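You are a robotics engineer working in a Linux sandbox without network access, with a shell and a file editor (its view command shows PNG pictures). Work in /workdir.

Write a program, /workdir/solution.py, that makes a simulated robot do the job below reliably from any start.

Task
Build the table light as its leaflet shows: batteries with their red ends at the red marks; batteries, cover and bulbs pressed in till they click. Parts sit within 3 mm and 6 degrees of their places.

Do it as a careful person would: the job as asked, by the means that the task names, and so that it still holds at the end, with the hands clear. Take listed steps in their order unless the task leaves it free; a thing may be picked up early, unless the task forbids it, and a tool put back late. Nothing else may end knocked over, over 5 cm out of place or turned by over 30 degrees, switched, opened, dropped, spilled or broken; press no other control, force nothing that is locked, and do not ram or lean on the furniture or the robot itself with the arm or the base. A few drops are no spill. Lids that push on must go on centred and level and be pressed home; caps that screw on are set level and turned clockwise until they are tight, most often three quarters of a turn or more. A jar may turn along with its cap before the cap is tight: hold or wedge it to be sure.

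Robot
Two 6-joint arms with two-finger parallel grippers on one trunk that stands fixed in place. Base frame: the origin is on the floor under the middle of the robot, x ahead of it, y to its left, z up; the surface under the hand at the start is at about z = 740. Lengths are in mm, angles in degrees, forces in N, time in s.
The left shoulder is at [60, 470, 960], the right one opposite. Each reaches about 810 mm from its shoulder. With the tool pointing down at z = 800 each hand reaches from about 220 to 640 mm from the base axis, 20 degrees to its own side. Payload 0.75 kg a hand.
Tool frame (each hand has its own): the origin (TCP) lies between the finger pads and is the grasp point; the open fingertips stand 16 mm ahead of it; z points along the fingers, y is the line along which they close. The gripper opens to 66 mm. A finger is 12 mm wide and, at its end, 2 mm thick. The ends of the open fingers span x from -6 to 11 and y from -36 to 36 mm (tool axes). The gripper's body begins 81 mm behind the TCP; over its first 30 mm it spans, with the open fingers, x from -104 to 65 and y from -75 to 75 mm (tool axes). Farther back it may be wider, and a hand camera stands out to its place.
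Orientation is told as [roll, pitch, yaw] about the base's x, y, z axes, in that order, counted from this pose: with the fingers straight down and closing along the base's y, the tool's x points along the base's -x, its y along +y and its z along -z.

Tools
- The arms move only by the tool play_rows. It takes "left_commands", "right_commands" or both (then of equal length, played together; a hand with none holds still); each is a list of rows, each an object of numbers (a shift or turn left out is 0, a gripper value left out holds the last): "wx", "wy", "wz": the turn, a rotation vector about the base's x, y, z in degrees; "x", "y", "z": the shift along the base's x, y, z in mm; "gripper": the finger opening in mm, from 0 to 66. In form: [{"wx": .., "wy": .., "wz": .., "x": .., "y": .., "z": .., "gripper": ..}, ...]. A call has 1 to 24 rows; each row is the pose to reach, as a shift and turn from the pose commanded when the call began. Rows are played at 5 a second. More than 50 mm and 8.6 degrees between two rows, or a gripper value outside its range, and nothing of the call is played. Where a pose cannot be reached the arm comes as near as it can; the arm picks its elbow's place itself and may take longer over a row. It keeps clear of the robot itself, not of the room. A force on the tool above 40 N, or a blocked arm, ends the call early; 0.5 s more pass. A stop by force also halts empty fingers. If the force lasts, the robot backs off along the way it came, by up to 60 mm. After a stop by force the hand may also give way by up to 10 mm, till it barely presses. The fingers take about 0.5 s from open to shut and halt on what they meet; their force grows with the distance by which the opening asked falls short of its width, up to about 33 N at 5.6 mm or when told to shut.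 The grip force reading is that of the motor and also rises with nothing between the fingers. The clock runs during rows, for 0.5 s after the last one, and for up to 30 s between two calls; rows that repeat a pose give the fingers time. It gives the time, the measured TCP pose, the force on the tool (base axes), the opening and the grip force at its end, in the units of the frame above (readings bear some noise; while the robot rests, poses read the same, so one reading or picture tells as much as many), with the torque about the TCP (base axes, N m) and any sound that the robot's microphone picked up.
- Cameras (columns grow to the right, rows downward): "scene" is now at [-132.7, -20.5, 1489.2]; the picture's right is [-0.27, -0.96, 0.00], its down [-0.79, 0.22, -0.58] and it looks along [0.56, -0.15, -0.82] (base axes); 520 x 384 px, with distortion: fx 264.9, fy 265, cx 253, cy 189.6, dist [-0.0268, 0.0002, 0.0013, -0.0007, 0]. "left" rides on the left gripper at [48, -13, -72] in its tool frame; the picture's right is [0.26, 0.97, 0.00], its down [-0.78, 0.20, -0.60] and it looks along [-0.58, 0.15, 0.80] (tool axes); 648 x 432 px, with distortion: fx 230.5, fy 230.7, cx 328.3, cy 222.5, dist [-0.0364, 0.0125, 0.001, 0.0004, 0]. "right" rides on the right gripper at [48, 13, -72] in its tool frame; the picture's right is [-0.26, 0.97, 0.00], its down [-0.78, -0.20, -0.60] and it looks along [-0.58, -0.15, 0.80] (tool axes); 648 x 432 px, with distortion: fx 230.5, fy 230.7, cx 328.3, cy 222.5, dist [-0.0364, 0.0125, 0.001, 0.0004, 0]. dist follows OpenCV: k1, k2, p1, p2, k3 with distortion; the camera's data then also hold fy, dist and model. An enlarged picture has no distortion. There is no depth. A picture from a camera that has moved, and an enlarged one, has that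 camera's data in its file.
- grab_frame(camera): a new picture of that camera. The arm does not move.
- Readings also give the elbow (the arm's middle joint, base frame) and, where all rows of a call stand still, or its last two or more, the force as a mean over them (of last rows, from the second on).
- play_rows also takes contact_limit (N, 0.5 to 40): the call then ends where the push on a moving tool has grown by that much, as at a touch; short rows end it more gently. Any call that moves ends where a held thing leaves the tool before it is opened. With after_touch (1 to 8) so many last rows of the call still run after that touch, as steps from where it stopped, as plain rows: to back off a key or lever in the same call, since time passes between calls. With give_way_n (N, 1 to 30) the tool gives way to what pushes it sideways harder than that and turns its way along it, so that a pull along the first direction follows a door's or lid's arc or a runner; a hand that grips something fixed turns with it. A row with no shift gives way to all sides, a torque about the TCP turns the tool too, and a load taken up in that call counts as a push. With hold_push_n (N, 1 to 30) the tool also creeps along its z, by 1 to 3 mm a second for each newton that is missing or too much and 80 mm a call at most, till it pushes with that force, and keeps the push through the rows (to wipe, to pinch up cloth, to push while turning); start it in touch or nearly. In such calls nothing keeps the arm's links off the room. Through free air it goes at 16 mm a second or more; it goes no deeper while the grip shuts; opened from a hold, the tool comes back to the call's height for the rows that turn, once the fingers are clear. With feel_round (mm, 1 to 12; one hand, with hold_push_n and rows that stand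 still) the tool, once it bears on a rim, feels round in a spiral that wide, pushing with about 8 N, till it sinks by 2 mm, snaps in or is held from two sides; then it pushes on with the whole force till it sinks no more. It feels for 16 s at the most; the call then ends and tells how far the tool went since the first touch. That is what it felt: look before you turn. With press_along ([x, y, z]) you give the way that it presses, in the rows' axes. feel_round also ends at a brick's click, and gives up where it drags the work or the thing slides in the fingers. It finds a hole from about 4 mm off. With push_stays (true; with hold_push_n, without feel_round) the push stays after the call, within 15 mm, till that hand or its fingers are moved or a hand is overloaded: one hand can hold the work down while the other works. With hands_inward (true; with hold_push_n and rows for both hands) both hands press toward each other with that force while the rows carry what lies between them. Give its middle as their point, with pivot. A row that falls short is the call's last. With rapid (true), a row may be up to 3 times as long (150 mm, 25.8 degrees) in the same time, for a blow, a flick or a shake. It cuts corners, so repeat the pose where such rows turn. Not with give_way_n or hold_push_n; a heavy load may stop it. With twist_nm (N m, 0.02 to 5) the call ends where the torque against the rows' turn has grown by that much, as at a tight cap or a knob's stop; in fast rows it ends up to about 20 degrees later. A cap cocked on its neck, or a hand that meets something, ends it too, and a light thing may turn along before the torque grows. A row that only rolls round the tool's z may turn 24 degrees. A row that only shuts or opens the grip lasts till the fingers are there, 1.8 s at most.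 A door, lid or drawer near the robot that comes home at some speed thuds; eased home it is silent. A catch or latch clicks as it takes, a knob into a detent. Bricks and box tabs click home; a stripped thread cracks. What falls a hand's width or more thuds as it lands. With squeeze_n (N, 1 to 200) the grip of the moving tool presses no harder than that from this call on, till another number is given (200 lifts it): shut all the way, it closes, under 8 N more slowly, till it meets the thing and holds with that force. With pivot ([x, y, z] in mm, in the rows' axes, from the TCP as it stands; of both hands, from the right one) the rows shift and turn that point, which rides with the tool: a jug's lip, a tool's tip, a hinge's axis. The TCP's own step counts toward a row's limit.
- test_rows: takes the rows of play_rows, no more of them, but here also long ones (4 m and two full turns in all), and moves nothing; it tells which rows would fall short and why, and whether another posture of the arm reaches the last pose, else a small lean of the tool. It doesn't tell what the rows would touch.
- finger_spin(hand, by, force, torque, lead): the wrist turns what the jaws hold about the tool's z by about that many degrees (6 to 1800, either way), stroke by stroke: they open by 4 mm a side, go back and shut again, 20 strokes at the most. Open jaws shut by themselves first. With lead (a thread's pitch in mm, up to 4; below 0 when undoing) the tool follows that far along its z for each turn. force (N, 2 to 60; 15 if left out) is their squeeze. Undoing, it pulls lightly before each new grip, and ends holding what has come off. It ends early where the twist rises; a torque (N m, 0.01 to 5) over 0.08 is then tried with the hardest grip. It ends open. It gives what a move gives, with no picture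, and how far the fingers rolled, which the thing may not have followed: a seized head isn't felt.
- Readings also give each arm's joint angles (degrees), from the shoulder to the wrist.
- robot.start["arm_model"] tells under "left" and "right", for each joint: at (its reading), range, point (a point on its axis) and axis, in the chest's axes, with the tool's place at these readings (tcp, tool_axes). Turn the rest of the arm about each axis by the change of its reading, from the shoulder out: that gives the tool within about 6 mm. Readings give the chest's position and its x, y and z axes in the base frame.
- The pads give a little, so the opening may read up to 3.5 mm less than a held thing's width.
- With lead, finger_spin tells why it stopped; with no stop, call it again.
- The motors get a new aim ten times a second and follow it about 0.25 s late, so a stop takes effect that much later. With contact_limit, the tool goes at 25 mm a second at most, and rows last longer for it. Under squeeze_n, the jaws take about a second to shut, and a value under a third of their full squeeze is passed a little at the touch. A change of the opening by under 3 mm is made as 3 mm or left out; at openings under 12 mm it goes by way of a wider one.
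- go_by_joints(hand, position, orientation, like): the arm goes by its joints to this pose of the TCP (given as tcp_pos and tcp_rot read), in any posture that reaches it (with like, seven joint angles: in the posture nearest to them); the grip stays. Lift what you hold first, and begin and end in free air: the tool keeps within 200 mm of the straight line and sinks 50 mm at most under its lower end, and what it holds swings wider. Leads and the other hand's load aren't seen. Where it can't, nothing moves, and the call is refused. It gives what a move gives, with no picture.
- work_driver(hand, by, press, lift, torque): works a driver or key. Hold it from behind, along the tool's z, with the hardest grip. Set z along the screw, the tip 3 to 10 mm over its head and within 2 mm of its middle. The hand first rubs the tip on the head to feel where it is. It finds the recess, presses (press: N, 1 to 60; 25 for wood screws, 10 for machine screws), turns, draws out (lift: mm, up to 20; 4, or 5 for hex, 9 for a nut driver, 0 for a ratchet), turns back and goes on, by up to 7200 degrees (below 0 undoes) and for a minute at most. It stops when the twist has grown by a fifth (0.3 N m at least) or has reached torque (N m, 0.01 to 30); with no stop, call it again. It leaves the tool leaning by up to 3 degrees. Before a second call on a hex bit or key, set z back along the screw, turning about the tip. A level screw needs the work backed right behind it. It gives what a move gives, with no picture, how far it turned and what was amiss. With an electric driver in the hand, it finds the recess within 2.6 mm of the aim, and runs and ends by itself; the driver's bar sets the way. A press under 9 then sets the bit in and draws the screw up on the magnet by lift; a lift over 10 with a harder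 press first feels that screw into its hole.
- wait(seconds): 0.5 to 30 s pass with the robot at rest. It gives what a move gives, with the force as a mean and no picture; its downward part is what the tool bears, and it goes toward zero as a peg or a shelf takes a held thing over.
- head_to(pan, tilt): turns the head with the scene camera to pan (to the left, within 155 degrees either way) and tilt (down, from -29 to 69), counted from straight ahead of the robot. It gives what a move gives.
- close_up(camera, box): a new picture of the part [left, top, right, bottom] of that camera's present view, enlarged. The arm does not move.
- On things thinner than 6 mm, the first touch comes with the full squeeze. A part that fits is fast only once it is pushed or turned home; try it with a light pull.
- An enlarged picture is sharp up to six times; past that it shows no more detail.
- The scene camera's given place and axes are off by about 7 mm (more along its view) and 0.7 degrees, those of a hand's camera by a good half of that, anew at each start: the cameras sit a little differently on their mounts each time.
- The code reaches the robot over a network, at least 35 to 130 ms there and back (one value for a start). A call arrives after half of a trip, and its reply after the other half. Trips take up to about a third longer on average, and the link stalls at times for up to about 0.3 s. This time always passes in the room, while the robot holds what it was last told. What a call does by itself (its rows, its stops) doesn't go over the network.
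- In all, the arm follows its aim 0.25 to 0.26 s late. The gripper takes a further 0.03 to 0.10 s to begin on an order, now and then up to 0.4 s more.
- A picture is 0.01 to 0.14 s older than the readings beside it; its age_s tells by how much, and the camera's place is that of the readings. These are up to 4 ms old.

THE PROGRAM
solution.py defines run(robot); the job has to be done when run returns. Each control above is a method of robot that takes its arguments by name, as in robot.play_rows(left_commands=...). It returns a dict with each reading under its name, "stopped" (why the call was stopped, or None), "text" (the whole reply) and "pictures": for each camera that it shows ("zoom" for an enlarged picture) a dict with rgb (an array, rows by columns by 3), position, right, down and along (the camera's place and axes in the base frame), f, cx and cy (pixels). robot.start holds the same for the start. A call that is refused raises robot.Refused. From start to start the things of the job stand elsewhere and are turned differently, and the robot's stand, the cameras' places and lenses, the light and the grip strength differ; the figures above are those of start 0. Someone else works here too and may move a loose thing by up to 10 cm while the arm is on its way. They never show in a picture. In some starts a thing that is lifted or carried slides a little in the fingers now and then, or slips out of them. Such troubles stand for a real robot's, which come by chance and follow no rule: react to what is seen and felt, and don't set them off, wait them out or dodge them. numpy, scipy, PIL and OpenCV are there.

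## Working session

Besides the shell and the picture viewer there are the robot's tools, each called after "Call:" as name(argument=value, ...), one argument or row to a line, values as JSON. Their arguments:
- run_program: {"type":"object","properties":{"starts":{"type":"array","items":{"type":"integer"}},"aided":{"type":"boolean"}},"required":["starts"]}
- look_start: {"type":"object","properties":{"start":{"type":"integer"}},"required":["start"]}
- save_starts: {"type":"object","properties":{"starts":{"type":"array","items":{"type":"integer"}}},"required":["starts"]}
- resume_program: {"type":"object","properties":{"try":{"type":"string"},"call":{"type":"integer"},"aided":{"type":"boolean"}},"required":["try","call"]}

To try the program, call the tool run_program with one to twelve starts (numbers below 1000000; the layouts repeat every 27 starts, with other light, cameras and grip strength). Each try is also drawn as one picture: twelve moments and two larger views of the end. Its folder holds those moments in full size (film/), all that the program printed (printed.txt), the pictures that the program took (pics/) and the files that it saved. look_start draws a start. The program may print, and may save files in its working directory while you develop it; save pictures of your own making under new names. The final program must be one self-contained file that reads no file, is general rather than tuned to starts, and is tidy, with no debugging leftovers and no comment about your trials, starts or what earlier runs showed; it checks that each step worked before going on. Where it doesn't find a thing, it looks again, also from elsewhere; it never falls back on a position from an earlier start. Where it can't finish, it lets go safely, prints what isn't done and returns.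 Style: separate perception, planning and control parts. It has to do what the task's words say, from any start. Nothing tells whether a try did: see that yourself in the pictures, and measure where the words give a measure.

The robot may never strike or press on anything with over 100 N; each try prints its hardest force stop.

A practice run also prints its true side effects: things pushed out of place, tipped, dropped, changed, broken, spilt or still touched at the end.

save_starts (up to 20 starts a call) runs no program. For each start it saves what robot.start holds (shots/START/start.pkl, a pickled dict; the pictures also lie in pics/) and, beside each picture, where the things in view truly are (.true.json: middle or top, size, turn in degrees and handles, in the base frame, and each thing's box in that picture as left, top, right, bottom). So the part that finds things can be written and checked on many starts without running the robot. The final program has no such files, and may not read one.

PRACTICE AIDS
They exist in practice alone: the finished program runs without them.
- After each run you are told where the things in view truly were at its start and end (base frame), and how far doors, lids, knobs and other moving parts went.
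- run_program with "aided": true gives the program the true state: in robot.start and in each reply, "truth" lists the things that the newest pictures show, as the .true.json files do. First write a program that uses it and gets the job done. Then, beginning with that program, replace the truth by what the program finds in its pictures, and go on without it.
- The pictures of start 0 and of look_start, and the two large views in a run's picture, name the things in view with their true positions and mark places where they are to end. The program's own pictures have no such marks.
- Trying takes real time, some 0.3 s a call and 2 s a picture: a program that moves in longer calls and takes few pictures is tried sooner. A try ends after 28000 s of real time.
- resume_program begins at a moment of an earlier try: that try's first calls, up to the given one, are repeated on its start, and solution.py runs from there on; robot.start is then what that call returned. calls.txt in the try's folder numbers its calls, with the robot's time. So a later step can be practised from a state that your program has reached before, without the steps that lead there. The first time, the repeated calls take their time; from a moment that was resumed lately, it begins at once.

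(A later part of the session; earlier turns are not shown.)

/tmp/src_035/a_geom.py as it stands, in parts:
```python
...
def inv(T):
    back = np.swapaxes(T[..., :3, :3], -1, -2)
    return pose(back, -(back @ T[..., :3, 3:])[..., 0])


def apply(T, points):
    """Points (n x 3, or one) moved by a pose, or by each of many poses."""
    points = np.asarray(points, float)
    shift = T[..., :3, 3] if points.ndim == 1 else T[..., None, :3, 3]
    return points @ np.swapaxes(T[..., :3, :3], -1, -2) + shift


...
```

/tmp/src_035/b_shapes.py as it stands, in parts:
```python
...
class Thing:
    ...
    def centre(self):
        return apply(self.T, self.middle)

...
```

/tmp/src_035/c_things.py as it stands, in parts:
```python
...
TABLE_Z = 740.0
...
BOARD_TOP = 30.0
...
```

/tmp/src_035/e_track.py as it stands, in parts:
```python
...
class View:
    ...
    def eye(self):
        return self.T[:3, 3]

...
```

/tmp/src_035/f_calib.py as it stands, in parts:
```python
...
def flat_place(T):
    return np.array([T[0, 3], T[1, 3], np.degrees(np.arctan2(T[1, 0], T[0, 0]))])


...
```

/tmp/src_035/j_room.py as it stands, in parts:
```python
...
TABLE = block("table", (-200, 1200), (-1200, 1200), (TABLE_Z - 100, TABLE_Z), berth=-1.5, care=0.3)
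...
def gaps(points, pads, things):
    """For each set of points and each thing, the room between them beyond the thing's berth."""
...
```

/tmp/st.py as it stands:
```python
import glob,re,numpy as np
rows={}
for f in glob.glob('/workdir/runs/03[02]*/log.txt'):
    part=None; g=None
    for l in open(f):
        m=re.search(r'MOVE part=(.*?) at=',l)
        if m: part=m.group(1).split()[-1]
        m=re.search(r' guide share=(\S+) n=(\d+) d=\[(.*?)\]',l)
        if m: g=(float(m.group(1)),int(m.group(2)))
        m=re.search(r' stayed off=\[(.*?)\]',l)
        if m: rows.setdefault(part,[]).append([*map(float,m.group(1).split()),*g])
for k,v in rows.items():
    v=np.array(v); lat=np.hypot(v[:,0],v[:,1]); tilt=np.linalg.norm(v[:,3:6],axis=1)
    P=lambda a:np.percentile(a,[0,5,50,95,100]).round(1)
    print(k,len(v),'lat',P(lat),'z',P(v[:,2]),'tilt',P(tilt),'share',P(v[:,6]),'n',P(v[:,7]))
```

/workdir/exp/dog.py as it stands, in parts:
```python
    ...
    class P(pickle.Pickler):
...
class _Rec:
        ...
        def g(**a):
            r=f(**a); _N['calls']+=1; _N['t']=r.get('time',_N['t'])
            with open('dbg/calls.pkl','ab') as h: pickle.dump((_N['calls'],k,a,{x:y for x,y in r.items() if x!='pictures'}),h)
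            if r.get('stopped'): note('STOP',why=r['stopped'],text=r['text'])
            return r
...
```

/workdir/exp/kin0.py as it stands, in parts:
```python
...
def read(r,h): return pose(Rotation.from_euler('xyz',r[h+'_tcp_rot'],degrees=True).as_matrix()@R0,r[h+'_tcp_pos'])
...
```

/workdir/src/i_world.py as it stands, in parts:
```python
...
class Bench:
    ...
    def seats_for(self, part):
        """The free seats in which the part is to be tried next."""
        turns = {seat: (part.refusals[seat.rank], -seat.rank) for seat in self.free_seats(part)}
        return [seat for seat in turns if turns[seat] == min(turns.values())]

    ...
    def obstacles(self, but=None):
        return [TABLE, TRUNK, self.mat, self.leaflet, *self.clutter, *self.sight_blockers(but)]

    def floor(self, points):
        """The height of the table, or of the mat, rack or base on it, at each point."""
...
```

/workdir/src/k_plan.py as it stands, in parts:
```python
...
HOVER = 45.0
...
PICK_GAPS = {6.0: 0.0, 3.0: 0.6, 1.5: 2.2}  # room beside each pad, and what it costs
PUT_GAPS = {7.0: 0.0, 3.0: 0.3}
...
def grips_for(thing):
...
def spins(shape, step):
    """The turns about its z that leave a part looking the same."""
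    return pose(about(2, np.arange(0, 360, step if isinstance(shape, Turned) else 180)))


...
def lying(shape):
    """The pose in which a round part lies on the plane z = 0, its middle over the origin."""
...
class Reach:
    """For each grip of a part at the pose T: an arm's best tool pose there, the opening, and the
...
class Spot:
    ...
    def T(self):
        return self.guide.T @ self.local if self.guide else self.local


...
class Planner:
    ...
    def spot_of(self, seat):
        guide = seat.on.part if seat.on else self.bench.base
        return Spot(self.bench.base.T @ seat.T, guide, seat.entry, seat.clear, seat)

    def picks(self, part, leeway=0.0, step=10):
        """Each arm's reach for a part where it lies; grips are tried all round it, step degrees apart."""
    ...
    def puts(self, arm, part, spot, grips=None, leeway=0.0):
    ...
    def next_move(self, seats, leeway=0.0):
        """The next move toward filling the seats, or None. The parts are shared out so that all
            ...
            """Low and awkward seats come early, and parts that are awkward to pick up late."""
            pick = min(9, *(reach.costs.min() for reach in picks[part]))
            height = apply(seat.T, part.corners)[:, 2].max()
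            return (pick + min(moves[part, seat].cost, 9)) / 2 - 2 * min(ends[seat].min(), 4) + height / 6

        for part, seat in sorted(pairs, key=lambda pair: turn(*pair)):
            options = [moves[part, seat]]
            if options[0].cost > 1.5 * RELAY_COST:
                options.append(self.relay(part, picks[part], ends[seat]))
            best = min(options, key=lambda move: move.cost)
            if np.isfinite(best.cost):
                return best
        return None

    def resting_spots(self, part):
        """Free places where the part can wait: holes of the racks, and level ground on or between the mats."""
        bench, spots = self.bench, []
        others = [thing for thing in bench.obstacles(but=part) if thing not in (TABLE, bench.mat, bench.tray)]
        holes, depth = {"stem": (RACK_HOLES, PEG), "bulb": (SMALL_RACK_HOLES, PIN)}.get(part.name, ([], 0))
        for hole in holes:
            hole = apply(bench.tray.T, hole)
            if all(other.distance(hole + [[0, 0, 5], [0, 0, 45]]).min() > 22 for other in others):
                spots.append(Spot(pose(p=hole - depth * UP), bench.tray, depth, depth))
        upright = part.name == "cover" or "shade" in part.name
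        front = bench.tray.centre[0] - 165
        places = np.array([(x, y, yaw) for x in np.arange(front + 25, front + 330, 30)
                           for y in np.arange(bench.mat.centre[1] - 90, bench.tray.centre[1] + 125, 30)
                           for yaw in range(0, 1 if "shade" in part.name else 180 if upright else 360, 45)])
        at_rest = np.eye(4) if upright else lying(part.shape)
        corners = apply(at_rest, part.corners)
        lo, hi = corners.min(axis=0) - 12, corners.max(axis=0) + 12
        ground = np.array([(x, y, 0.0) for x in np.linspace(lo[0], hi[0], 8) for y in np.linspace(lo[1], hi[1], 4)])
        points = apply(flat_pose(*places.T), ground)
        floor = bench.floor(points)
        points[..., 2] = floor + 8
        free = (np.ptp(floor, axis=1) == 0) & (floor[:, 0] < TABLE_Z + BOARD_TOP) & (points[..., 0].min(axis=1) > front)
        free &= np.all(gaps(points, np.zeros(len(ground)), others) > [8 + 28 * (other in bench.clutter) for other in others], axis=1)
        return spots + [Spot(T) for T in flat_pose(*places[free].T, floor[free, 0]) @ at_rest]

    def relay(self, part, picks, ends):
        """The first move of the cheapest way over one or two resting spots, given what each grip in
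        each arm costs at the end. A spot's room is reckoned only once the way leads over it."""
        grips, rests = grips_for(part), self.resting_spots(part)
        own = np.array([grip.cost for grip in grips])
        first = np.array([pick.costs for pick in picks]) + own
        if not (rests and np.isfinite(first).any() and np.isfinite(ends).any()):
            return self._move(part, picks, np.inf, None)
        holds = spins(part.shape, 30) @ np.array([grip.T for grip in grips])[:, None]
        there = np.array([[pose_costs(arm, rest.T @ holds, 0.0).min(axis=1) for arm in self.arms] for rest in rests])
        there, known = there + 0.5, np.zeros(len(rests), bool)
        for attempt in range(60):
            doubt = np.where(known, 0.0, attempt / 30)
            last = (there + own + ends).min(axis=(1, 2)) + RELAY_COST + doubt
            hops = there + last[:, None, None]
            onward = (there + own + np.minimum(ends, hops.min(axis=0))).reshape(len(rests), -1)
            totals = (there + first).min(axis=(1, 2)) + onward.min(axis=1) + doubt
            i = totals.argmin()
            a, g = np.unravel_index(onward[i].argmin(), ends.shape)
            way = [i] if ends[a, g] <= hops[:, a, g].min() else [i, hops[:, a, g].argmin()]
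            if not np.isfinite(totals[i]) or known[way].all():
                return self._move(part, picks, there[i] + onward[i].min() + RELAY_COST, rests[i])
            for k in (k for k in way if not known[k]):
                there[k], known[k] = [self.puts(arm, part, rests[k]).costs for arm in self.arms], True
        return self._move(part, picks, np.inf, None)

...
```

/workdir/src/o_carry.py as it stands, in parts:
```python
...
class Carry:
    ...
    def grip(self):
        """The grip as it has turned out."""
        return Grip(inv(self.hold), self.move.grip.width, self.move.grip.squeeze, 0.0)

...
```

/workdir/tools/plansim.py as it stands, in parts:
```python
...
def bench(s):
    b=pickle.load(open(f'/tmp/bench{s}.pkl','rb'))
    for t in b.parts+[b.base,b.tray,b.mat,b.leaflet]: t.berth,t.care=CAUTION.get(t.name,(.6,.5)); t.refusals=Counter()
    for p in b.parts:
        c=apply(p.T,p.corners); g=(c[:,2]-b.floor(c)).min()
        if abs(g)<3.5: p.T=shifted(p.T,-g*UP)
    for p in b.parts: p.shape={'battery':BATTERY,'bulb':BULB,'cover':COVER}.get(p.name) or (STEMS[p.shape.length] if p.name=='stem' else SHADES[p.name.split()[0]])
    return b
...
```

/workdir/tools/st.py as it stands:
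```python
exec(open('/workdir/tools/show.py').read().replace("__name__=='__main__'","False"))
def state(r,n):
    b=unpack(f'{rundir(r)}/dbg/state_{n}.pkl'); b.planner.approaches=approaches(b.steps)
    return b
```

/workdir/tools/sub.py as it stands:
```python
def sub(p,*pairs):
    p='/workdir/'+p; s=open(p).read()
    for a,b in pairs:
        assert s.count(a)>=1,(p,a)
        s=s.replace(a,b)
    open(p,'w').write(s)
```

View /workdir/runs/036_start103/film.png

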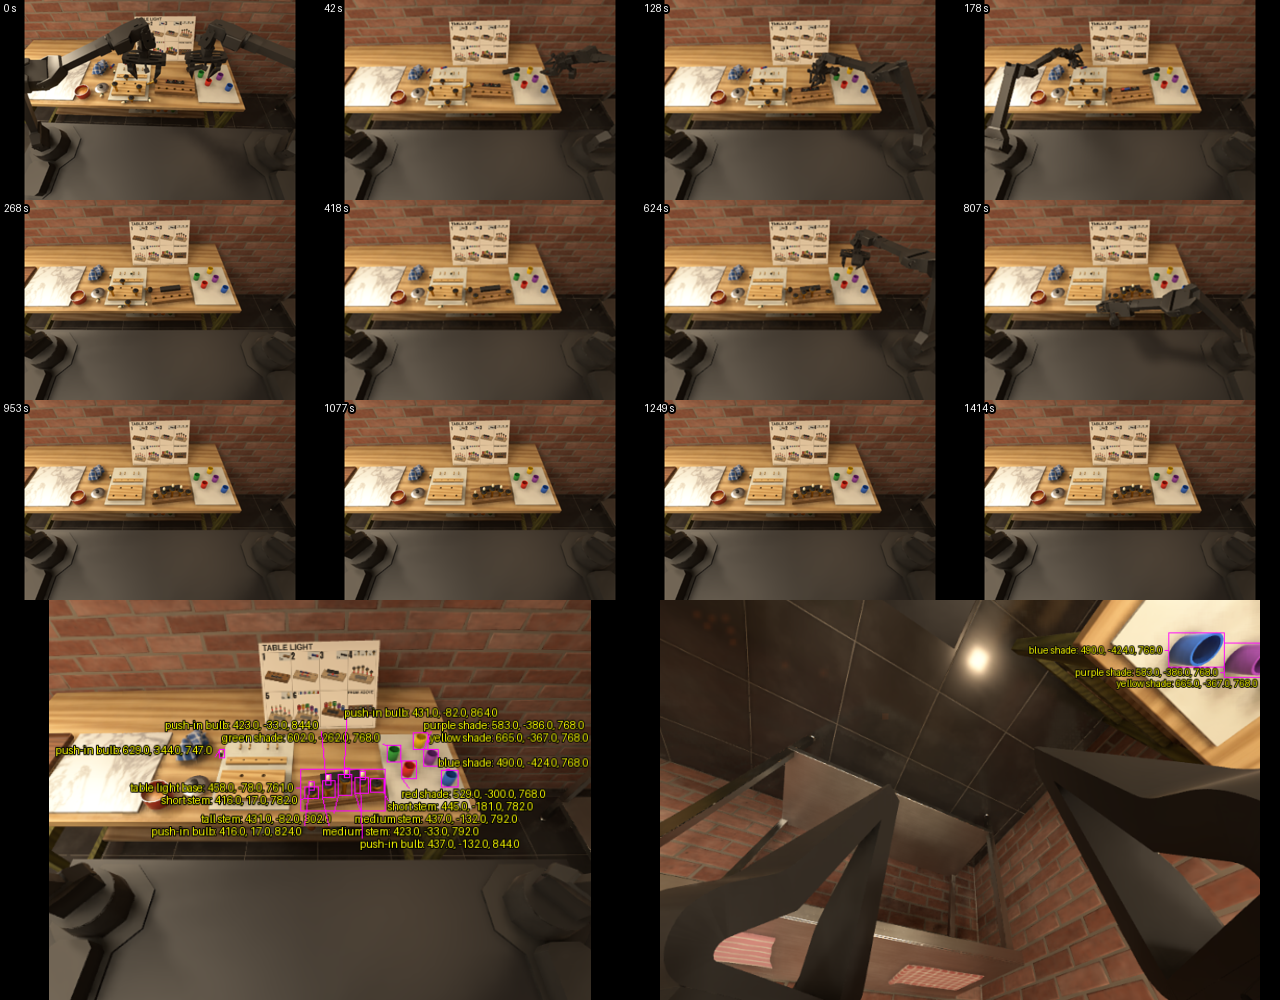

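```bash
cd /workdir && grep -n "search\|TROUBLE" runs/036_start103/log.txt | cut -c1-200 | head -30; python3 - <<'E'
exec(open('/workdir/tools/st.py').read())
for n in (590,618,898):
    b=state('036_103',n)
    print(n,[(p.name,p.centre.round().tolist(),round(p.credit,2)) for p in b.bench.loose if p.name=='bulb'], flat_place(b.bench.tray.T).round(1))
print([(c.name,c.centre.round().tolist(),np.ptp(c.corners,axis=0).round().tolist(),c.berth) for c in b.bench.clutter])
E
sed -n 120,326p src/i_find.py
```

```text
19:51 c47 60s search missing={} doubtful=bulb[422. 384.]0.45 bulb[395.  76.]0.42
22:58 c52 90s search missing={} doubtful=bulb[422. 384.]0.41 bulb[395.  76.]0.38
112:263 c250 352s TROUBLE why=the fingers met something on the way down
161:361 c328 459s TROUBLE why=stem: not found where it was
165:367 c341 468s search missing={} doubtful=bulb[422. 384.]0.41 stem[487.  70.]0.42 bulb[395.  75.]0.47
169:377 c347 476s search missing={} doubtful=bulb[422. 384.]0.50 bulb[395.  75.]0.42
179:403 c375 509s search missing={} doubtful=stem[482.  63.]0.50 red sh[ 530. -299.]0.42 bulb[396.  76.]0.41 bulb[422. 384.]0.38
183:413 c382 534s search missing={} doubtful=stem[482.  63.]0.50 red sh[ 530. -299.]0.46 bulb[395.  75.]0.40 bulb[422. 384.]0.39
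214:481 c440 610s search missing={} doubtful=red sh[ 530. -299.]0.43 bulb[396.  76.]0.48 bulb[422. 384.]0.41
217:488 c445 630s search missing={} doubtful=bulb[396.  76.]0.48 red sh[ 530. -299.]0.44 bulb[422. 384.]0.40
347:772 c690 977s search missing={} doubtful=red sh[ 530. -299.]0.43
349:776 c692 981s search missing={} doubtful=red sh[ 530. -299.]0.42
359:802 c720 1020s search missing={} doubtful=red sh[ 530. -299.]0.39
361:806 c722 1024s search missing={} doubtful=red sh[ 530. -299.]0.41
362:807 c722 1024s TROUBLE why=UPSET no way is found to bring a bulb to its place
372:833 c750 1063s search missing={} doubtful=red sh[ 531. -299.]0.48
382:859 c778 1100s search missing={} doubtful=red sh[ 530. -299.]0.39
384:863 c780 1105s search missing={} doubtful=red sh[ 530. -299.]0.41
394:889 c808 1143s search missing={} doubtful=red sh[ 531. -299.]0.45
396:893 c810 1146s search missing={} doubtful=red sh[ 531. -299.]0.44
397:894 c810 1146s TROUBLE why=UPSET no way is found to bring a bulb to its place
407:920 c838 1185s search missing={} doubtful=red sh[ 530. -299.]0.40
409:924 c840 1189s search missing={} doubtful=red sh[ 530. -299.]0.44
419:950 c868 1229s search missing={} doubtful=red sh[ 530. -299.]0.41
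421:954 c870 1234s search missing={} doubtful=red sh[ 530. -299.]0.44
431:980 c898 1272s search missing={} doubtful=red sh[ 531. -299.]0.47
432:981 c898 1272s TROUBLE why=UPSET no way is found to bring a bulb to its place
442:1007 c926 1310s search missing={} doubtful=red sh[ 530. -299.]0.42
444:1011 c928 1314s search missing={} doubtful=red sh[ 530. -299.]0.44
454:1037 c956 1353s search missing={} doubtful=red sh[ 530. -299.]0.45
590 [('bulb', [631.0, 345.0, 747.0], np.float64(0.69)), ('bulb', [658.0, 197.0, 755.0], 0.85)] [556.4 209.3  -0.2]
618 [('bulb', [631.0, 345.0, 747.0], np.float64(0.69)), ('bulb', [476.0, 251.0, 774.0], 0.85)] [555.8 209.3  -0.2]
898 [('bulb', [631.0, 345.0, 747.0], np.float64(0.68))] [557.6 211.   -0.2]
[('clutter', [476.0, 400.0, 758.0], [70.0, 62.0, 35.0], -6.0), ('clutter', [569.0, 555.0, 765.0], [276.0, 88.0, 50.0], -6.0), ('clutter', [676.0, 454.0, 765.0], [132.0, 90.0, 51.0], -6.0)]
    likely, found = PAINT_TABLE[painting.codes_at(points)].reshape(*up.shape, -1), []
    for colour in SHADES:
        count, _, sizes, middles = cv2.connectedComponentsWithStats(
            tidy_mask(likely[..., PAINT[colour]] > 0.5, 5, 9))
        if count < 2:
            return None
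        found.append((*middles[1 + sizes[1:, cv2.CC_STAT_AREA].argmax()] / 2, colour))
    along, height, colours = zip(*sorted(found))
    if np.abs(np.diff(along) / np.mean(np.diff(along)) - 1).max() > 0.35:
        return None
    ranks = np.argsort(np.argsort(np.array(height) + ROW_SLOPE * np.array(along)))
    return colours, [KIT_STEMS[rank] for rank in ranks]


def find_fingers(views, said_mount):
    """The fit of a hand's open fingers, in its tool frame with the camera where it is said to be."""
    own = [View(view.rgb, view.f, view.centre, said_mount) for view in views]
    jaws = Thing("jaws", JAWS, np.eye(4))
    J = lever(said_mount[:3, 3], jaws.centre) @ block_diag(said_mount[:3, :3], said_mount[:3, :3])
    doubt = J @ spread(3.5, 3.5, 6, 0.4, 0.4, 0.4) @ J.T
    starts = [slide_pose(view, jaws, pose(p=depth * said_mount[:3, 2]), (), 10, 0.8)
              for view in own for depth in range(-15, 16, 3)]
    starts.sort(key=lambda start: -start[0])
    return max((align(jaws, own, (), doubt, 2.0, start) for _, start in starts[:5]), key=lambda fit: fit.share)


def on_axis(origin, axis):
    """A pose at the origin whose z is the axis."""
    return pose(rot(turn_between(UP, axis)), origin)


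def directions(count):
    """So many directions, spread evenly; the first is straight up."""
    z, turn = np.linspace(1, -1, count), 2.39996 * np.arange(count)
    return np.c_[np.sqrt(1 - z * z) * np.cos(turn), np.sqrt(1 - z * z) * np.sin(turn), z]


def heap(blob):
    """A stand-in for an unknown thing, as wide as its patch and narrowing upward."""
    half, height = np.array([blob.length, blob.width]) / 2, min(0.45 * blob.width, 80)
    steps = [((-k * half[0], k * half[0]), (-k * half[1], k * half[1]), (0, h * height))
             for k, h in ((0.8, 0.35), (0.6, 1.0))]
    return Thing("clutter", Blocks([], plain=steps), flat_pose(*blob.centre[:2], blob.yaw), berth=-6.0)


class Kind:
    """A kind of turned part: a stencil for each of its sizes; the patches that give one away, as
    (paint, least and most area, distance from the part's top); the tilts at which it comes to
    rest; and the likeness that it usually has."""

    def __init__(self, name, shapes, paints, clues, rests, usual, hollow=0.0):
        self.name, self.clues, self.rests, self.usual = name, clues, np.array(rests, float), usual
        self.stencils = [Stencil(shape, paints, hollow) for shape in shapes]

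    def rested(self, axes):
        """The axes, tipped to the nearest tilt at which the part rests."""
        tilt = np.radians(self.rests[np.abs(angle_between(axes, UP)[:, None] - self.rests).argmin(axis=1)])
        return np.c_[unit(axes[:, :2]) * np.sin(tilt)[:, None], np.cos(tilt)]


KINDS = {kind.name: kind for kind in [
    Kind("battery", [BATTERY], ["blue", "red"], [("red", 50, 330, 7), ("blue", 120, 800, 32)], [90], 0.85),
    Kind("bulb", [BULB], [None, "collar", "glass"], [("collar", 25, 220, 26), ("glass", 90, 420, 12)],
         [0, 86], 0.75),
    Kind("stem", STEMS.values(), ["yellow"] * 3 + ["black"] * 2,
         [("black", 150, 1200, 9), ("yellow", 300, 2400, 35)], [0, 72, 79], 0.65),
    *[Kind(colour + " shade", [shape], [colour], [(colour, 400, 3200, 20)], [0, 90], 0.8, hollow=17.0)
      for colour, shape in SHADES.items()]]}


def refit(part, views, others, doubt):
    """The best fit of a part's edges, begun where it is believed to be or with it at rest there."""
    axis = KINDS[part.name].rested(part.T[None, :3, 2])[0]
    at_rest = twist_pose(np.r_[0, 0, 0, turn_between(part.T[:3, 2], axis)], part.centre) @ part.T
    return max((align(part, views, others, doubt, 4.0, start) for start in (at_rest, part.T)),
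               key=lambda fit: fit.share)


class Search:
    """Looks for loose parts in a set of views."""

    def __init__(self, bench, views):
        self.bench, self.chance = bench, np.random.default_rng(0)
        scenery = (bench.tray, bench.base, bench.leaflet)
        self.paintings = [Painting(view, *bench.swatches(), scenery) for view in views]
        for painting in self.paintings:
            painting.blank(bench.base, bench.base.shape.solids[1:])
            for part in bench.parts:
                painting.blank(part)

    def find(self, kind, wanted):
        """Adds up to so many parts of the kind to the bench, and gives them."""
        found, doubtful = [], []
        for view, pixel, below_top in self._clues(kind):
            if len(found) == wanted:
                break
            part = self._best_at(kind, view, pixel, below_top)
            if part is not None and self.bench.has_room_for(part):
                (found if part.credit > SURE else doubtful).append(part)
                if part.credit > SURE:
                    self._keep(part)
        for part in sorted(doubtful, key=lambda part: -part.credit):
            if len(found) < wanted and part.credit > LIKELY and self.bench.has_room_for(part):
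                found.append(self._keep(part))
        self.rejected = [part for part in doubtful if self.bench.has_room_for(part)]  #D
        return found

    def find_cover(self):
        views, fits = [painting.view for painting in self.paintings], []
        for painting in self.paintings:
            for blob in blobs(painting.view, tidy_mask(painting.share("black", "collar") > 0.5, 7, 7), TABLE_Z + 20):
                if 95 < blob.length < 170 and 22 < blob.width < 70 and not any(fit.share > 0.75 for fit in fits):
                    cover = Thing("cover", COVER, flat_pose(*blob.centre[:2], blob.yaw, self.bench.floor(blob.centre)))
                    fits.append(align(cover, views, self.bench.sight_blockers(), spread(8, 8, 4, 3, 3, 6), 9.0))
        fit = max(fits, key=lambda fit: fit.share * min(fit.count, 100), default=None)
        if fit is None or fit.share < 0.5:
            return []
        return [self._keep(Thing("cover", COVER, fit.T))]

    def find_clutter(self):
        """Adds a heap for each big thing on the bench that the first view shows and the kit lacks."""
        painting, bench = self.paintings[0], self.bench
        foreign = painting.share("mat", "black", "red", "green", "purple", "blue") > 0.5
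        foreign = foreign.astype(np.uint8)
        for thing in (bench.tray, bench.mat):
            outline = painting.view.project(apply(thing.T, thing.shape.solids[0].corners * [1.02, 1.03, 1]))
            cv2.fillConvexPoly(foreign, cv2.convexHull(outline.astype(np.int32)), 0)
        x, y = bench.tray.centre[:2]
        zone = [(x + dx, side, TABLE_Z) for dx in (-150, 230) for side in (bench.mat.centre[1], y + 410)]
        cv2.fillConvexPoly(foreign, cv2.convexHull(
            painting.view.project(apply(bench.leaflet.T, bench.leaflet.corners)).astype(np.int32)), 0)
        foreign &= cv2.fillConvexPoly(0 * foreign, cv2.convexHull(painting.view.project(zone).astype(np.int32)), 1)
        for blob in blobs(painting.view, tidy_mask(foreign, 9, 21), TABLE_Z + 15):
            if blob.area > 3800:
                bench.clutter.append(heap(blob))

    def _keep(self, part):
        for painting in self.paintings:
            painting.blank(part)
        self.bench.parts.append(part)
        return part

    def _clues(self, kind):
        for paint, least, most, below_top in kind.clues:
            for painting in self.paintings:
                view = painting.view
                for blob in blobs(view, tidy_mask(painting.share(paint) > 0.5, 5, 3), TABLE_Z + 20):
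                    area = cv2.contourArea(blob.outline.astype(np.float32)) / view.scale(blob.centre) ** 2
                    u, v = blob.outline.astype(int).T
                    if least < area < most and np.mean(painting.codes[v, u] == UNSEEN) < 0.6:
                        yield view, blob.pixel, below_top

    def _afloat(self, shape, tops, axes):
        """How far the part would be above what is under it, and above the table."""
        z, r = np.array([spot for profile, _ in shape.pieces for spot in profile], float).T
        spots = tops[:, None] + (z[:, None] - shape.length) * axes[:, None]
        lowest = spots[..., 2] - r * np.sqrt(np.maximum(1 - axes[:, 2:] ** 2, 0))
        floor = np.minimum(self.bench.floor(spots), np.where(axes[:, 2:] > 0.9, TABLE_Z + MAT_TOP, np.inf))
        return (lowest - floor).min(axis=1), lowest.min(axis=1) - TABLE_Z

    def _score(self, kind, stencil, paintings, tops, axes):
        """The likeness, lowered where the part would lean, float or lie within the table or a rack."""
        over_floor, over_table = self._afloat(stencil.shape, tops, axes)
        amiss = np.clip(over_floor - 2, 0, 20) / 40 + np.maximum(-over_table - 2, 0) / 15
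        amiss += np.clip(-over_floor - 8, 0, 12) / 15
        amiss += 0.07 * np.minimum(angle_between(axes, kind.rested(axes)) / 6, 1)
        return stencil.likeness(paintings, tops - stencil.shape.length * axes, axes) / (1 + amiss)

    def _best_at(self, kind, view, pixel, below_top):
        """The part of that kind that best explains a patch at the pixel, with the credit that its
        colours and its edges give it."""
        heights = np.arange(TABLE_Z + 5, TABLE_Z + 45 + kind.stencils[-1].shape.length - below_top, 6)
        anchors = np.array([view.at_height(pixel, z) for z in heights])
        paintings = [painting for painting in self.paintings if painting.view.shows(anchors).any()]
        ways = directions(110)[:55 + 55 * ("shade" not in kind.name)]
        axes = np.repeat(ways, len(anchors), axis=0)
        tops = np.tile(anchors, (len(ways), 1)) + below_top * axes
        score = kind.stencils[0].likeness(paintings, tops - kind.stencils[0].shape.length * axes, axes)
        best = (score - 0.0005 * tops[:, 2]).argmax()
        if score[best] < 0.25:
            return None
        climbs = [self._climb(kind, stencil, paintings, tops[best], axes[best]) for stencil in kind.stencils]
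        favour = {part: 1.0 if self.bench.needs(part.shape) else 0.8 for _, part in climbs}
        parts, least = [], 0.9 * max(score * favour[part] for score, part in climbs)
        for score, part in climbs:
            views = [painting.view for painting in paintings if painting.view.shows(part.centre).any()]
            if score > 0.3 and score * favour[part] > least and views:
                fit = refit(part, views, self.bench.sight_blockers(), spread(3, 3, 3, 7, 7, 7))
                part.T, part.credit = fit.T, min(score / kind.usual, 1) ** 1.5 * fit.share
                part.dbg=(round(score/kind.usual,2),round(fit.share,2))  #D
                parts.append(part)
        return max(parts, key=lambda part: part.credit * favour[part], default=None)

    def _climb(self, kind, stencil, paintings, top, axis):
        """Betters a pose by trying others round it; half of them are put at rest."""
        length = stencil.shape.length
        for size in (5.0, 4.0, 3.0, 2.0, 1.3, 0.8):
            steps = size * np.vstack([np.zeros(6), self.chance.normal(size=(119, 6)) * 0.7])
            axes = unit(length * axis + steps[:, :3] - 1.5 * steps[:, 3:])
            tops = top + steps[:, :3]
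            rested = kind.rested(axes[60:])
            tops[60:] += min(length, 40) / 2 * (rested - axes[60:])
            axes[60:] = rested
            tops[90:, 2] -= self._afloat(stencil.shape, tops[90:], axes[90:])[0]
            score = self._score(kind, stencil, paintings, tops, axes)
            top, axis = tops[score.argmax()], axes[score.argmax()]
        return score.max(), Thing(kind.name, stencil.shape, on_axis(top - length * axis, axis))
```

```bash
cd /workdir && python3 - <<'E'
exec(open('/workdir/tools/st.py').read())
b=state('036_103',898); P=b.planner; B=b.bench
p=[p for p in B.loose if p.name=='bulb'][0]
print('axis',p.T[:3,2].round(2),'local',apply(inv(B.tray.T),p.centre).round(1), apply(inv(B.tray.T),p.T[:3,3]).round(1),apply(inv(B.tray.T),p.top).round(1)); print(B.tray.shape.bounds)
for lw in (0,2.5,5):
    pk=P.picks(p,lw); print(lw,[np.round(x.costs,1).tolist() for x in pk][0])
for name,things in (('none',[TABLE]),('tray',[TABLE,B.tray]),('clutter',[TABLE,*B.clutter]),('leaflet',[TABLE,B.leaflet])):
    r=Reach(P.arms[0],p.shape,p.T,grips_for(p),PICK_GAPS,things,HOVER,0,spins(p.shape,10)); print(name,np.round(r.costs,1).tolist())
print([ (round(g.width),np.round(g.T[2,2],2)) for g in grips_for(p)])
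E
ls runs/036_start103/dbg | grep tour | tail -12 | tr '\n' ' '
```

```text
axis [ 1.   -0.06  0.03] local [ 72.5 134.6   7.5] [ 53.  135.8   6.8] [ 72.5 134.6  15.2]
[[[-170.   170. ]
  [-125.   125. ]
  [   0.     8. ]]

 [[-140.   -25. ]
  [-105.   105. ]
  [   8.    27. ]]

 [[  15.    45. ]
  [-105.   105. ]
  [   8.    17. ]]

 [[  88.   112. ]
  [ -68.5  -63.5]
  [   8.    19. ]]

 [[  88.   112. ]
  [ -36.5  -31.5]
  [   8.    19. ]]

 [[  88.   112. ]
  [  31.5   36.5]
  [   8.    19. ]]

 [[  88.   112. ]
  [  63.5   68.5]
  [   8.    19. ]]]
0 [inf, inf, inf, inf, inf, inf, inf, inf, inf, inf, inf, inf, inf, inf, inf, inf, inf, inf, inf, inf, inf, 2.0, inf, inf, inf, 0.7, 0.7]
2.5 [inf, inf, inf, inf, inf, inf, inf, 1.0, inf, inf, inf, inf, 4.4, 1.0, 3.9, 1.3, 2.7, inf, inf, inf, inf, 0.8, 2.4, 0.9, 1.3, 0.5, 0.5]
5 [inf, inf, inf, inf, inf, inf, inf, 0.8, inf, inf, inf, inf, 1.8, 0.4, 0.9, 0.8, 0.9, 1.9, inf, inf, inf, 0.6, 1.3, 0.5, 0.7, 0.4, 0.4]
none [inf, inf, inf, inf, inf, inf, inf, 0.7, inf, inf, inf, inf, 1.5, 0.2, 0.6, 0.6, 0.6, 1.1, inf, inf, inf, 0.4, 1.0, 0.2, 0.5, 0.4, 0.4]
tray [inf, inf, inf, inf, inf, inf, inf, inf, inf, inf, inf, inf, inf, inf, inf, inf, inf, inf, inf, inf, inf, 1.9, inf, inf, inf, 0.7, 0.7]
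clutter [inf, inf, inf, inf, inf, inf, inf, 0.7, inf, inf, inf, inf, 1.5, 0.2, 0.6, 0.6, 0.8, 1.1, inf, inf, inf, 0.4, 1.0, 0.2, 0.5, 0.4, 0.4]
leaflet [inf, inf, inf, inf, inf, inf, inf, 0.7, inf, inf, inf, inf, 1.5, 0.2, 0.6, 0.6, 0.6, 1.1, inf, inf, inf, 0.4, 1.0, 0.2, 0.5, 0.4, 0.4]
[(15, np.float64(-0.98)), (15, np.float64(-0.87)), (15, np.float64(-0.71)), (15, np.float64(-0.57)), (15, np.float64(-0.47)), (15, np.float64(-0.34)), (15, np.float64(-0.17)), (15, np.float64(-0.0)), (15, np.float64(-0.71)), (15, np.float64(-0.5)), (15, np.float64(-0.34)), (15, np.float64(-0.17)), (15, np.float64(-0.0)), (15, np.float64(0.26)), (15, np.float64(0.26)), (15, np.float64(0.5)), (15, np.float64(0.5)), (15, np.float64(0.71)), (15, np.float64(0.71)), (13, np.float64(-0.34)), (13, np.float64(-0.34)), (13, np.float64(-0.0)), (13, np.float64(-0.0)), (13, np.float64(0.34)), (13, np.float64(0.34)), (39, np.float64(0.0)), (39, np.float64(0.0))]
1033_tour.pkl 1036_tour.pkl 1040_tour.pkl 1045_tour.pkl 1048_tour.pkl 1051_tour.pkl 1054_tour.pkl 1057_tour.pkl 1060_tour.pkl 1063_tour.pkl 1066_tour.pkl 1070_tour.pkl 
```

```bash
cd /workdir && python3 - <<'E'
exec(open('/workdir/tools/st.py').read())
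for n in (618,898):
  b=state('036_103',n); P=b.planner; B=b.bench
  p=[p for p in B.loose if p.name=='bulb'][0]
  seats=[s for s in B.seats if s.name=='bulb' and not s.part]
  print(n,flat_place(B.base.T).round(1),len(seats))
  for s in seats:
    spot=P.spot_of(s); print(spot.T[:3,3].round())
    for lw in (0,2.5):
        for arm in P.arms:
            r=Reach(arm, p.shape, spot.T, grips_for(p), PUT_GAPS, B.obstacles(but=p), spot.hover, lw)
            print(' ',lw,arm.hand,'raw',np.round(r.costs,1).tolist()[:19])
            print(' ',lw,arm.hand,'put',np.round(P.puts(arm,p,spot,leeway=lw).costs,1).tolist())
E
```

```text
618 [459.  -77.2  98.2] 2
[ 446. -180.  804.]
  0 left raw [inf, inf, inf, inf, inf, inf, inf, inf, inf, inf, inf, inf, inf, inf, inf, inf, inf, inf, inf]
  0 left put [inf, inf, inf, inf, inf, inf, inf, inf, inf, inf, inf, inf, inf, inf, inf, inf, inf, inf, inf, inf, inf, inf, inf, inf, inf, inf, inf]
  0 right raw [0.2, 0.3, 0.4, 0.4, 0.4, 0.5, 0.6, 0.7, 0.4, 0.5, 1.2, inf, inf, inf, inf, inf, inf, inf, inf]
  0 right put [0.2, 0.3, 0.4, 0.5, 0.6, 0.8, 1.2, 1.5, 0.4, 0.5, 1.2, inf, inf, inf, inf, inf, inf, inf, inf, inf, inf, inf, inf, inf, inf, inf, inf]
  2.5 left raw [inf, inf, inf, inf, inf, inf, inf, inf, inf, inf, inf, inf, inf, inf, inf, inf, inf, inf, inf]
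  2.5 left put [inf, inf, inf, inf, inf, inf, inf, inf, inf, inf, inf, inf, inf, inf, inf, inf, inf, inf, inf, inf, inf, inf, inf, inf, inf, inf, inf]
  2.5 right raw [0.1, 0.2, 0.3, 0.3, 0.3, 0.4, 0.5, 0.6, 0.3, 0.3, 0.9, inf, inf, inf, inf, inf, inf, inf, inf]
  2.5 right put [0.1, 0.2, 0.3, 0.3, 0.5, 0.7, 1.1, 1.4, 0.3, 0.3, 0.9, inf, inf, inf, inf, inf, inf, inf, inf, inf, inf, inf, inf, inf, inf, inf, inf]
[417.  18. 804.]
  0 left raw [0.2, 0.3, 0.4, 0.5, 0.5, 0.5, 0.7, inf, 0.4, 0.6, 1.0, inf, inf, inf, inf, inf, inf, inf, inf]
  0 left put [0.2, 0.3, 0.4, 0.5, 0.6, 0.7, 1.0, inf, 0.4, 0.6, 1.0, inf, inf, inf, inf, inf, inf, inf, inf, inf, inf, inf, inf, inf, inf, inf, inf]
  0 right raw [0.6, 0.5, 0.6, 0.6, 0.7, 0.7, 1.9, inf, 0.6, 0.6, 1.6, inf, inf, inf, inf, inf, inf, inf, inf]
  0 right put [0.6, 0.5, 0.6, 0.7, 0.8, 1.0, 2.4, inf, 0.6, 0.7, 1.6, inf, inf, inf, inf, inf, inf, inf, inf, inf, inf, inf, inf, inf, inf, inf, inf]
  2.5 left raw [0.2, 0.2, 0.3, 0.3, 0.4, 0.4, 0.6, inf, 0.3, 0.5, 0.8, inf, inf, inf, inf, inf, inf, inf, inf]
  2.5 left put [0.2, 0.2, 0.3, 0.4, 0.5, 0.6, 0.8, inf, 0.3, 0.5, 0.8, inf, inf, inf, inf, inf, inf, inf, inf, inf, inf, inf, inf, inf, inf, inf, inf]
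  2.5 right raw [0.4, 0.3, 0.4, 0.4, 0.5, 0.6, 1.4, 3.4, 0.4, 0.5, 0.9, inf, inf, inf, inf, inf, inf, inf, inf]
  2.5 right put [0.4, 0.3, 0.4, 0.5, 0.7, 0.9, 2.0, 4.2, 0.4, 0.5, 0.9, inf, inf, inf, inf, inf, inf, inf, inf, inf, inf, inf, inf, inf, inf, inf, inf]
898 [460.2 -77.2  98.3] 1
[ 447. -180.  804.]
  0 left raw [inf, inf, inf, inf, inf, inf, inf, inf, inf, inf, inf, inf, inf, inf, inf, inf, inf, inf, inf]
  0 left put [inf, inf, inf, inf, inf, inf, inf, inf, inf, inf, inf, inf, inf, inf, inf, inf, inf, inf, inf, inf, inf, inf, inf, inf, inf, inf, inf]
  0 right raw [0.2, 0.3, 0.4, 0.4, 0.4, 0.5, 0.6, 0.7, 0.4, 0.5, 1.2, inf, inf, inf, inf, inf, inf, inf, inf]
  0 right put [0.2, 0.3, 0.4, 0.5, 0.6, 0.8, 1.2, 1.5, 0.4, 0.5, 1.2, inf, inf, inf, inf, inf, inf, inf, inf, inf, inf, inf, inf, inf, inf, inf, inf]
  2.5 left raw [inf, inf, inf, inf, inf, inf, inf, inf, inf, inf, inf, inf, inf, inf, inf, inf, inf, inf, inf]
  2.5 left put [inf, inf, inf, inf, inf, inf, inf, inf, inf, inf, inf, inf, inf, inf, inf, inf, inf, inf, inf, inf, inf, inf, inf, inf, inf, inf, inf]
  2.5 right raw [0.1, 0.2, 0.3, 0.3, 0.3, 0.4, 0.5, 0.6, 0.3, 0.3, 0.9, inf, inf, inf, inf, inf, inf, inf, inf]
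  2.5 right put [0.1, 0.2, 0.3, 0.3, 0.5, 0.7, 1.1, 1.4, 0.3, 0.3, 0.9, inf, inf, inf, inf, inf, inf, inf, inf, inf, inf, inf, inf, inf, inf, inf, inf]
```

```bash
cd /workdir && python3 - <<'E'
exec(open('/workdir/tools/st.py').read())
import time
b=state('036_103',898); P=b.planner; B=b.bench
p=[p for p in B.loose if p.name=='bulb'][0]
seats=[s for s in B.seats if s.name=='bulb' and not s.part]
print(p.refusals,[s.rank for s in B.seats_for(p)])
rests=P.resting_spots(p); print(len(rests),sum(r.guide is not None for r in rests))
print(sorted({tuple(r.T[:2,3].round(-1)) for r in rests})[:5])
for lw in (0,2.5):
    t=time.time()
    ends=np.array([P.puts(a,p,P.spot_of(seats[0]),leeway=lw).costs for a in P.arms])
    pk=P.picks(p,lw)
    m=P.relay(p,pk,ends); print(lw,m.cost,m.spot and m.spot.T[:3,3].round(),time.time()-t)
    print(P.next_move(seats,lw))
for r in rests[:8]:
    print(r.T[:3,3].round(),r.guide and 1,[np.isfinite(P.puts(a,p,r).costs).astype(int).tolist() for a in P.arms])
E
```

```text
Counter() [60.0]
604 5
[(np.float64(420.0), np.float64(-460.0)), (np.float64(420.0), np.float64(-430.0)), (np.float64(420.0), np.float64(-420.0)), (np.float64(420.0), np.float64(-400.0)), (np.float64(420.0), np.float64(-390.0))]
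0 inf [587. 123. 749.] 3.7444088459014893
None
2.5 inf [587. 123. 749.] 4.391034364700317
None
[587. 123. 749.] 1 [[1, 1, 1, 1, 0, 0, 0, 0, 0, 0, 0, 0, 0, 0, 0, 0, 0, 0, 0, 0, 0, 0, 0, 0, 0, 0, 0], [0, 0, 0, 0, 0, 0, 0, 0, 0, 0, 0, 0, 0, 0, 0, 0, 0, 0, 0, 0, 0, 0, 0, 0, 0, 0, 0]]
[587. 167. 749.] 1 [[1, 1, 1, 1, 0, 0, 0, 0, 1, 0, 0, 0, 0, 0, 0, 0, 0, 0, 0, 0, 0, 0, 0, 0, 0, 0, 0], [0, 0, 0, 0, 0, 0, 0, 0, 0, 0, 0, 0, 0, 0, 0, 0, 0, 0, 0, 0, 0, 0, 0, 0, 0, 0, 0]]
[588. 211. 749.] 1 [[1, 1, 1, 1, 0, 0, 0, 0, 1, 0, 0, 0, 0, 0, 0, 0, 0, 0, 0, 0, 0, 0, 0, 0, 0, 0, 0], [0, 0, 0, 0, 0, 0, 0, 0, 0, 0, 0, 0, 0, 0, 0, 0, 0, 0, 0, 0, 0, 0, 0, 0, 0, 0, 0]]
[588. 255. 749.] 1 [[1, 1, 1, 1, 1, 0, 0, 0, 1, 0, 0, 0, 0, 0, 0, 0, 0, 0, 0, 0, 0, 0, 0, 0, 0, 0, 0], [0, 0, 0, 0, 0, 0, 0, 0, 0, 0, 0, 0, 0, 0, 0, 0, 0, 0, 0, 0, 0, 0, 0, 0, 0, 0, 0]]
[588. 299. 749.] 1 [[1, 1, 1, 1, 1, 0, 0, 0, 1, 0, 0, 0, 0, 0, 0, 0, 0, 0, 0, 0, 0, 0, 0, 0, 0, 0, 0], [0, 0, 0, 0, 0, 0, 0, 0, 0, 0, 0, 0, 0, 0, 0, 0, 0, 0, 0, 0, 0, 0, 0, 0, 0, 0, 0]]
[ 418. -459.  754.] None [[0, 0, 0, 0, 0, 0, 0, 0, 0, 0, 0, 0, 0, 0, 0, 0, 0, 0, 0, 0, 0, 0, 0, 0, 0, 0, 0], [0, 0, 1, 1, 1, 1, 1, 1, 1, 1, 1, 1, 1, 1, 1, 1, 1, 1, 0, 1, 1, 1, 1, 1, 1, 0, 1]]
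[ 418. -420.  754.] None [[0, 0, 0, 0, 0, 0, 0, 0, 0, 0, 0, 0, 0, 0, 0, 0, 0, 0, 0, 0, 0, 0, 0, 0, 0, 0, 0], [0, 0, 1, 1, 1, 1, 1, 1, 1, 1, 1, 1, 1, 1, 1, 1, 1, 1, 0, 1, 1, 1, 1, 1, 1, 1, 1]]
[ 418. -429.  754.] None [[0, 0, 0, 0, 0, 0, 0, 0, 0, 0, 0, 0, 0, 0, 0, 0, 0, 0, 0, 0, 0, 0, 0, 0, 0, 0, 0], [0, 0, 1, 1, 1, 1, 1, 1, 1, 1, 1, 1, 1, 1, 1, 1, 1, 1, 0, 1, 1, 1, 1, 1, 1, 0, 1]]
```

```bash
cd /workdir && python3 - <<'E'
exec(open('/workdir/tools/st.py').read())
import time
b=state('036_103',898); P=b.planner; B=b.bench
p=[p for p in B.loose if p.name=='bulb'][0]
seats=[s for s in B.seats if s.name=='bulb' and not s.part]
rests=P.resting_spots(p)
t=time.time()
T=np.array([[P.puts(a,p,r).costs for a in P.arms] for r in rests]); print(time.time()-t)
np.save('/tmp/T103.npy',T)
both=np.isfinite(T).any(axis=2).all(axis=1)
print(both.sum())
for r,c in zip([r for r,k in zip(rests,both) if k],T[both]):
    print(r.T[:3,3].round(),r.T[:2,2].round(1),np.flatnonzero(np.isfinite(c[0])).tolist(),np.flatnonzero(np.isfinite(c[1])).tolist())
print(flat_place(B.mat.T))
ys=sorted({int(round(apply(r.T,p.middle)[1])) for r in rests}); print(ys)
xs=sorted({int(round(apply(r.T,p.middle)[0])) for r in rests}); print(xs)
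E
```

```text
56.7617552280426
0
[ 556.73 -349.6    -0.08]
[-440, -410, -380, -350, -320, -290, -260, -200, -170, -140, -110, -80, -50, -20, 10, 40, 123, 130, 160, 167, 190, 211, 220, 250, 255, 280, 299, 310]
[418, 448, 478, 508, 538, 568, 587, 588, 598, 628, 658, 688, 718]
```

```bash
cd /workdir && cat > /tmp/e.py <<'E'
exec(open('/workdir/tools/sub.py').read())
sub('src/k_plan.py',
("""                options.append(self.relay(part, picks[part], ends[seat]))
""","""                options.append(self.relay(part, picks[part], ends[seat], tight=leeway > 0))
"""),
('''    def resting_spots(self, part):
        """Free places where the part can wait: holes of the racks, and level ground on or between the mats."""
''','''    def resting_spots(self, part, tight=False):
        """Free places where the part can wait: holes of the racks, and level ground on or between
        the mats. Tight ones leave less room round the part, and are sought closely where both arms reach."""
'''),
("""        front = bench.tray.centre[0] - 165
        places = np.array([(x, y, yaw) for x in np.arange(front + 25, front + 330, 30)
                           for y in np.arange(bench.mat.centre[1] - 90, bench.tray.centre[1] + 125, 30)
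                           for yaw in range(0, 1 if "shade" in part.name else 180 if upright else 360, 45)])
        at_rest = np.eye(4) if upright else lying(part.shape)
        corners = apply(at_rest, part.corners)
        lo, hi = corners.min(axis=0) - 12, corners.max(axis=0) + 12
""","""        front, margin = bench.tray.centre[0] - (190 if tight else 165), 6 if tight else 12
        grid = [(x, y) for x in np.arange(front + 25, front + 330, 30)
                for y in np.arange(bench.mat.centre[1] - 90, bench.tray.centre[1] + 125, 30)]
        grid += [(x, y) for x in np.arange(front + 15, 530, 20) for y in range(-130, 131, 10) if tight]
        yaws = range(0, 1 if "shade" in part.name else 180 if upright else 360, 45)
        places = np.array([(x, y, yaw) for x, y in grid for yaw in yaws])
        at_rest = np.eye(4) if upright else lying(part.shape)
        corners = apply(at_rest, part.corners)
        lo, hi = corners.min(axis=0) - margin, corners.max(axis=0) + margin
"""),
("""        free = (np.ptp(floor, axis=1) == 0) & (floor[:, 0] < TABLE_Z + BOARD_TOP) & (points[..., 0].min(axis=1) > front)
        free &= np.all(gaps(points, np.zeros(len(ground)), others) > [8 + 28 * (other in bench.clutter) for other in others], axis=1)
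""","""        berths = [36 if other in bench.clutter else margin - 4 for other in others]
        free = (np.ptp(floor, axis=1) == 0) & (floor[:, 0] < TABLE_Z + BOARD_TOP)
        free &= (points[..., 0].min(axis=1) > front) & (gaps(points, np.zeros(len(ground)), others) > berths).all(axis=1)
"""),
("""    def relay(self, part, picks, ends):
""","""    def relay(self, part, picks, ends, tight):
"""),
("grips, rests = grips_for(part), self.resting_spots(part)\n","grips, rests = grips_for(part), self.resting_spots(part, tight)\n"))
E
python3 /tmp/e.py; grep -n "def on_bench" -A5 src/*.py; MAXBAD=12 tools/build.sh 4800; python3 - <<'E'
exec(open('/workdir/tools/st.py').read())
import time
b=state('036_103',898); P=b.planner; B=b.bench
p=[p for p in B.loose if p.name=='bulb'][0]
seats=[s for s in B.seats if s.name=='bulb' and not s.part]
t=time.time(); m=P.next_move(seats,2.5); print(time.time()-t, m and (m.cost,m.arm.hand,apply(m.spot.T,p.middle).round(),m.spot.T[:3,2].round(1),m.grip.width))
rests=[r for r in P.resting_spots(p,True) if abs(r.T[1,3])<140 and r.T[0,3]<540]; print(len(rests))
T=np.array([[P.puts(a,p,r).costs for a in P.arms] for r in rests])
both=np.isfinite(T).any(axis=2).all(axis=1)
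print(both.sum())
for r,c in list(zip([r for r,k in zip(rests,both) if k],T[both]))[:40]:
    print(apply(r.T,p.middle).round(),r.T[:2,2].round(1),np.flatnonzero(np.isfinite(c[0])).tolist(),np.flatnonzero(np.isfinite(c[1])).tolist())
E
```

```text
src/i_find.py:32:def on_bench(point):
src/i_find.py-33-    return 150 < point[0] < 800 and abs(point[1]) < 720
src/i_find.py-34-
src/i_find.py-35-
src/i_find.py-36-def tidy_mask(mask, close, erase):
src/i_find.py-37-    """The mask with gaps of so many pixels closed, and then specks of so many erased."""
8.140049457550049 (np.float64(7.099987585776953), 'left', array([403.,  70., 747.]), array([-1. ,  0. ,  0.1]), 39.1)
82
7
[383. -90. 747.] [-0. -1.] [25, 26] [25, 26]
[383. -80. 747.] [-0. -1.] [25, 26] [25, 26]
[383. -70. 747.] [-0. -1.] [25, 26] [25, 26]
[383. -60. 747.] [0. 1.] [25, 26] [25, 26]
[383. -60. 747.] [-0. -1.] [25, 26] [25, 26]
[403.  70. 747.] [ 1. -0.] [3, 13, 14, 15, 16, 17, 22, 23, 24, 25, 26] [16, 17, 23]
[403.  70. 747.] [-1.  0.] [2, 3, 4, 5, 8, 9, 10, 19, 24, 25, 26] [2, 3, 8]
```

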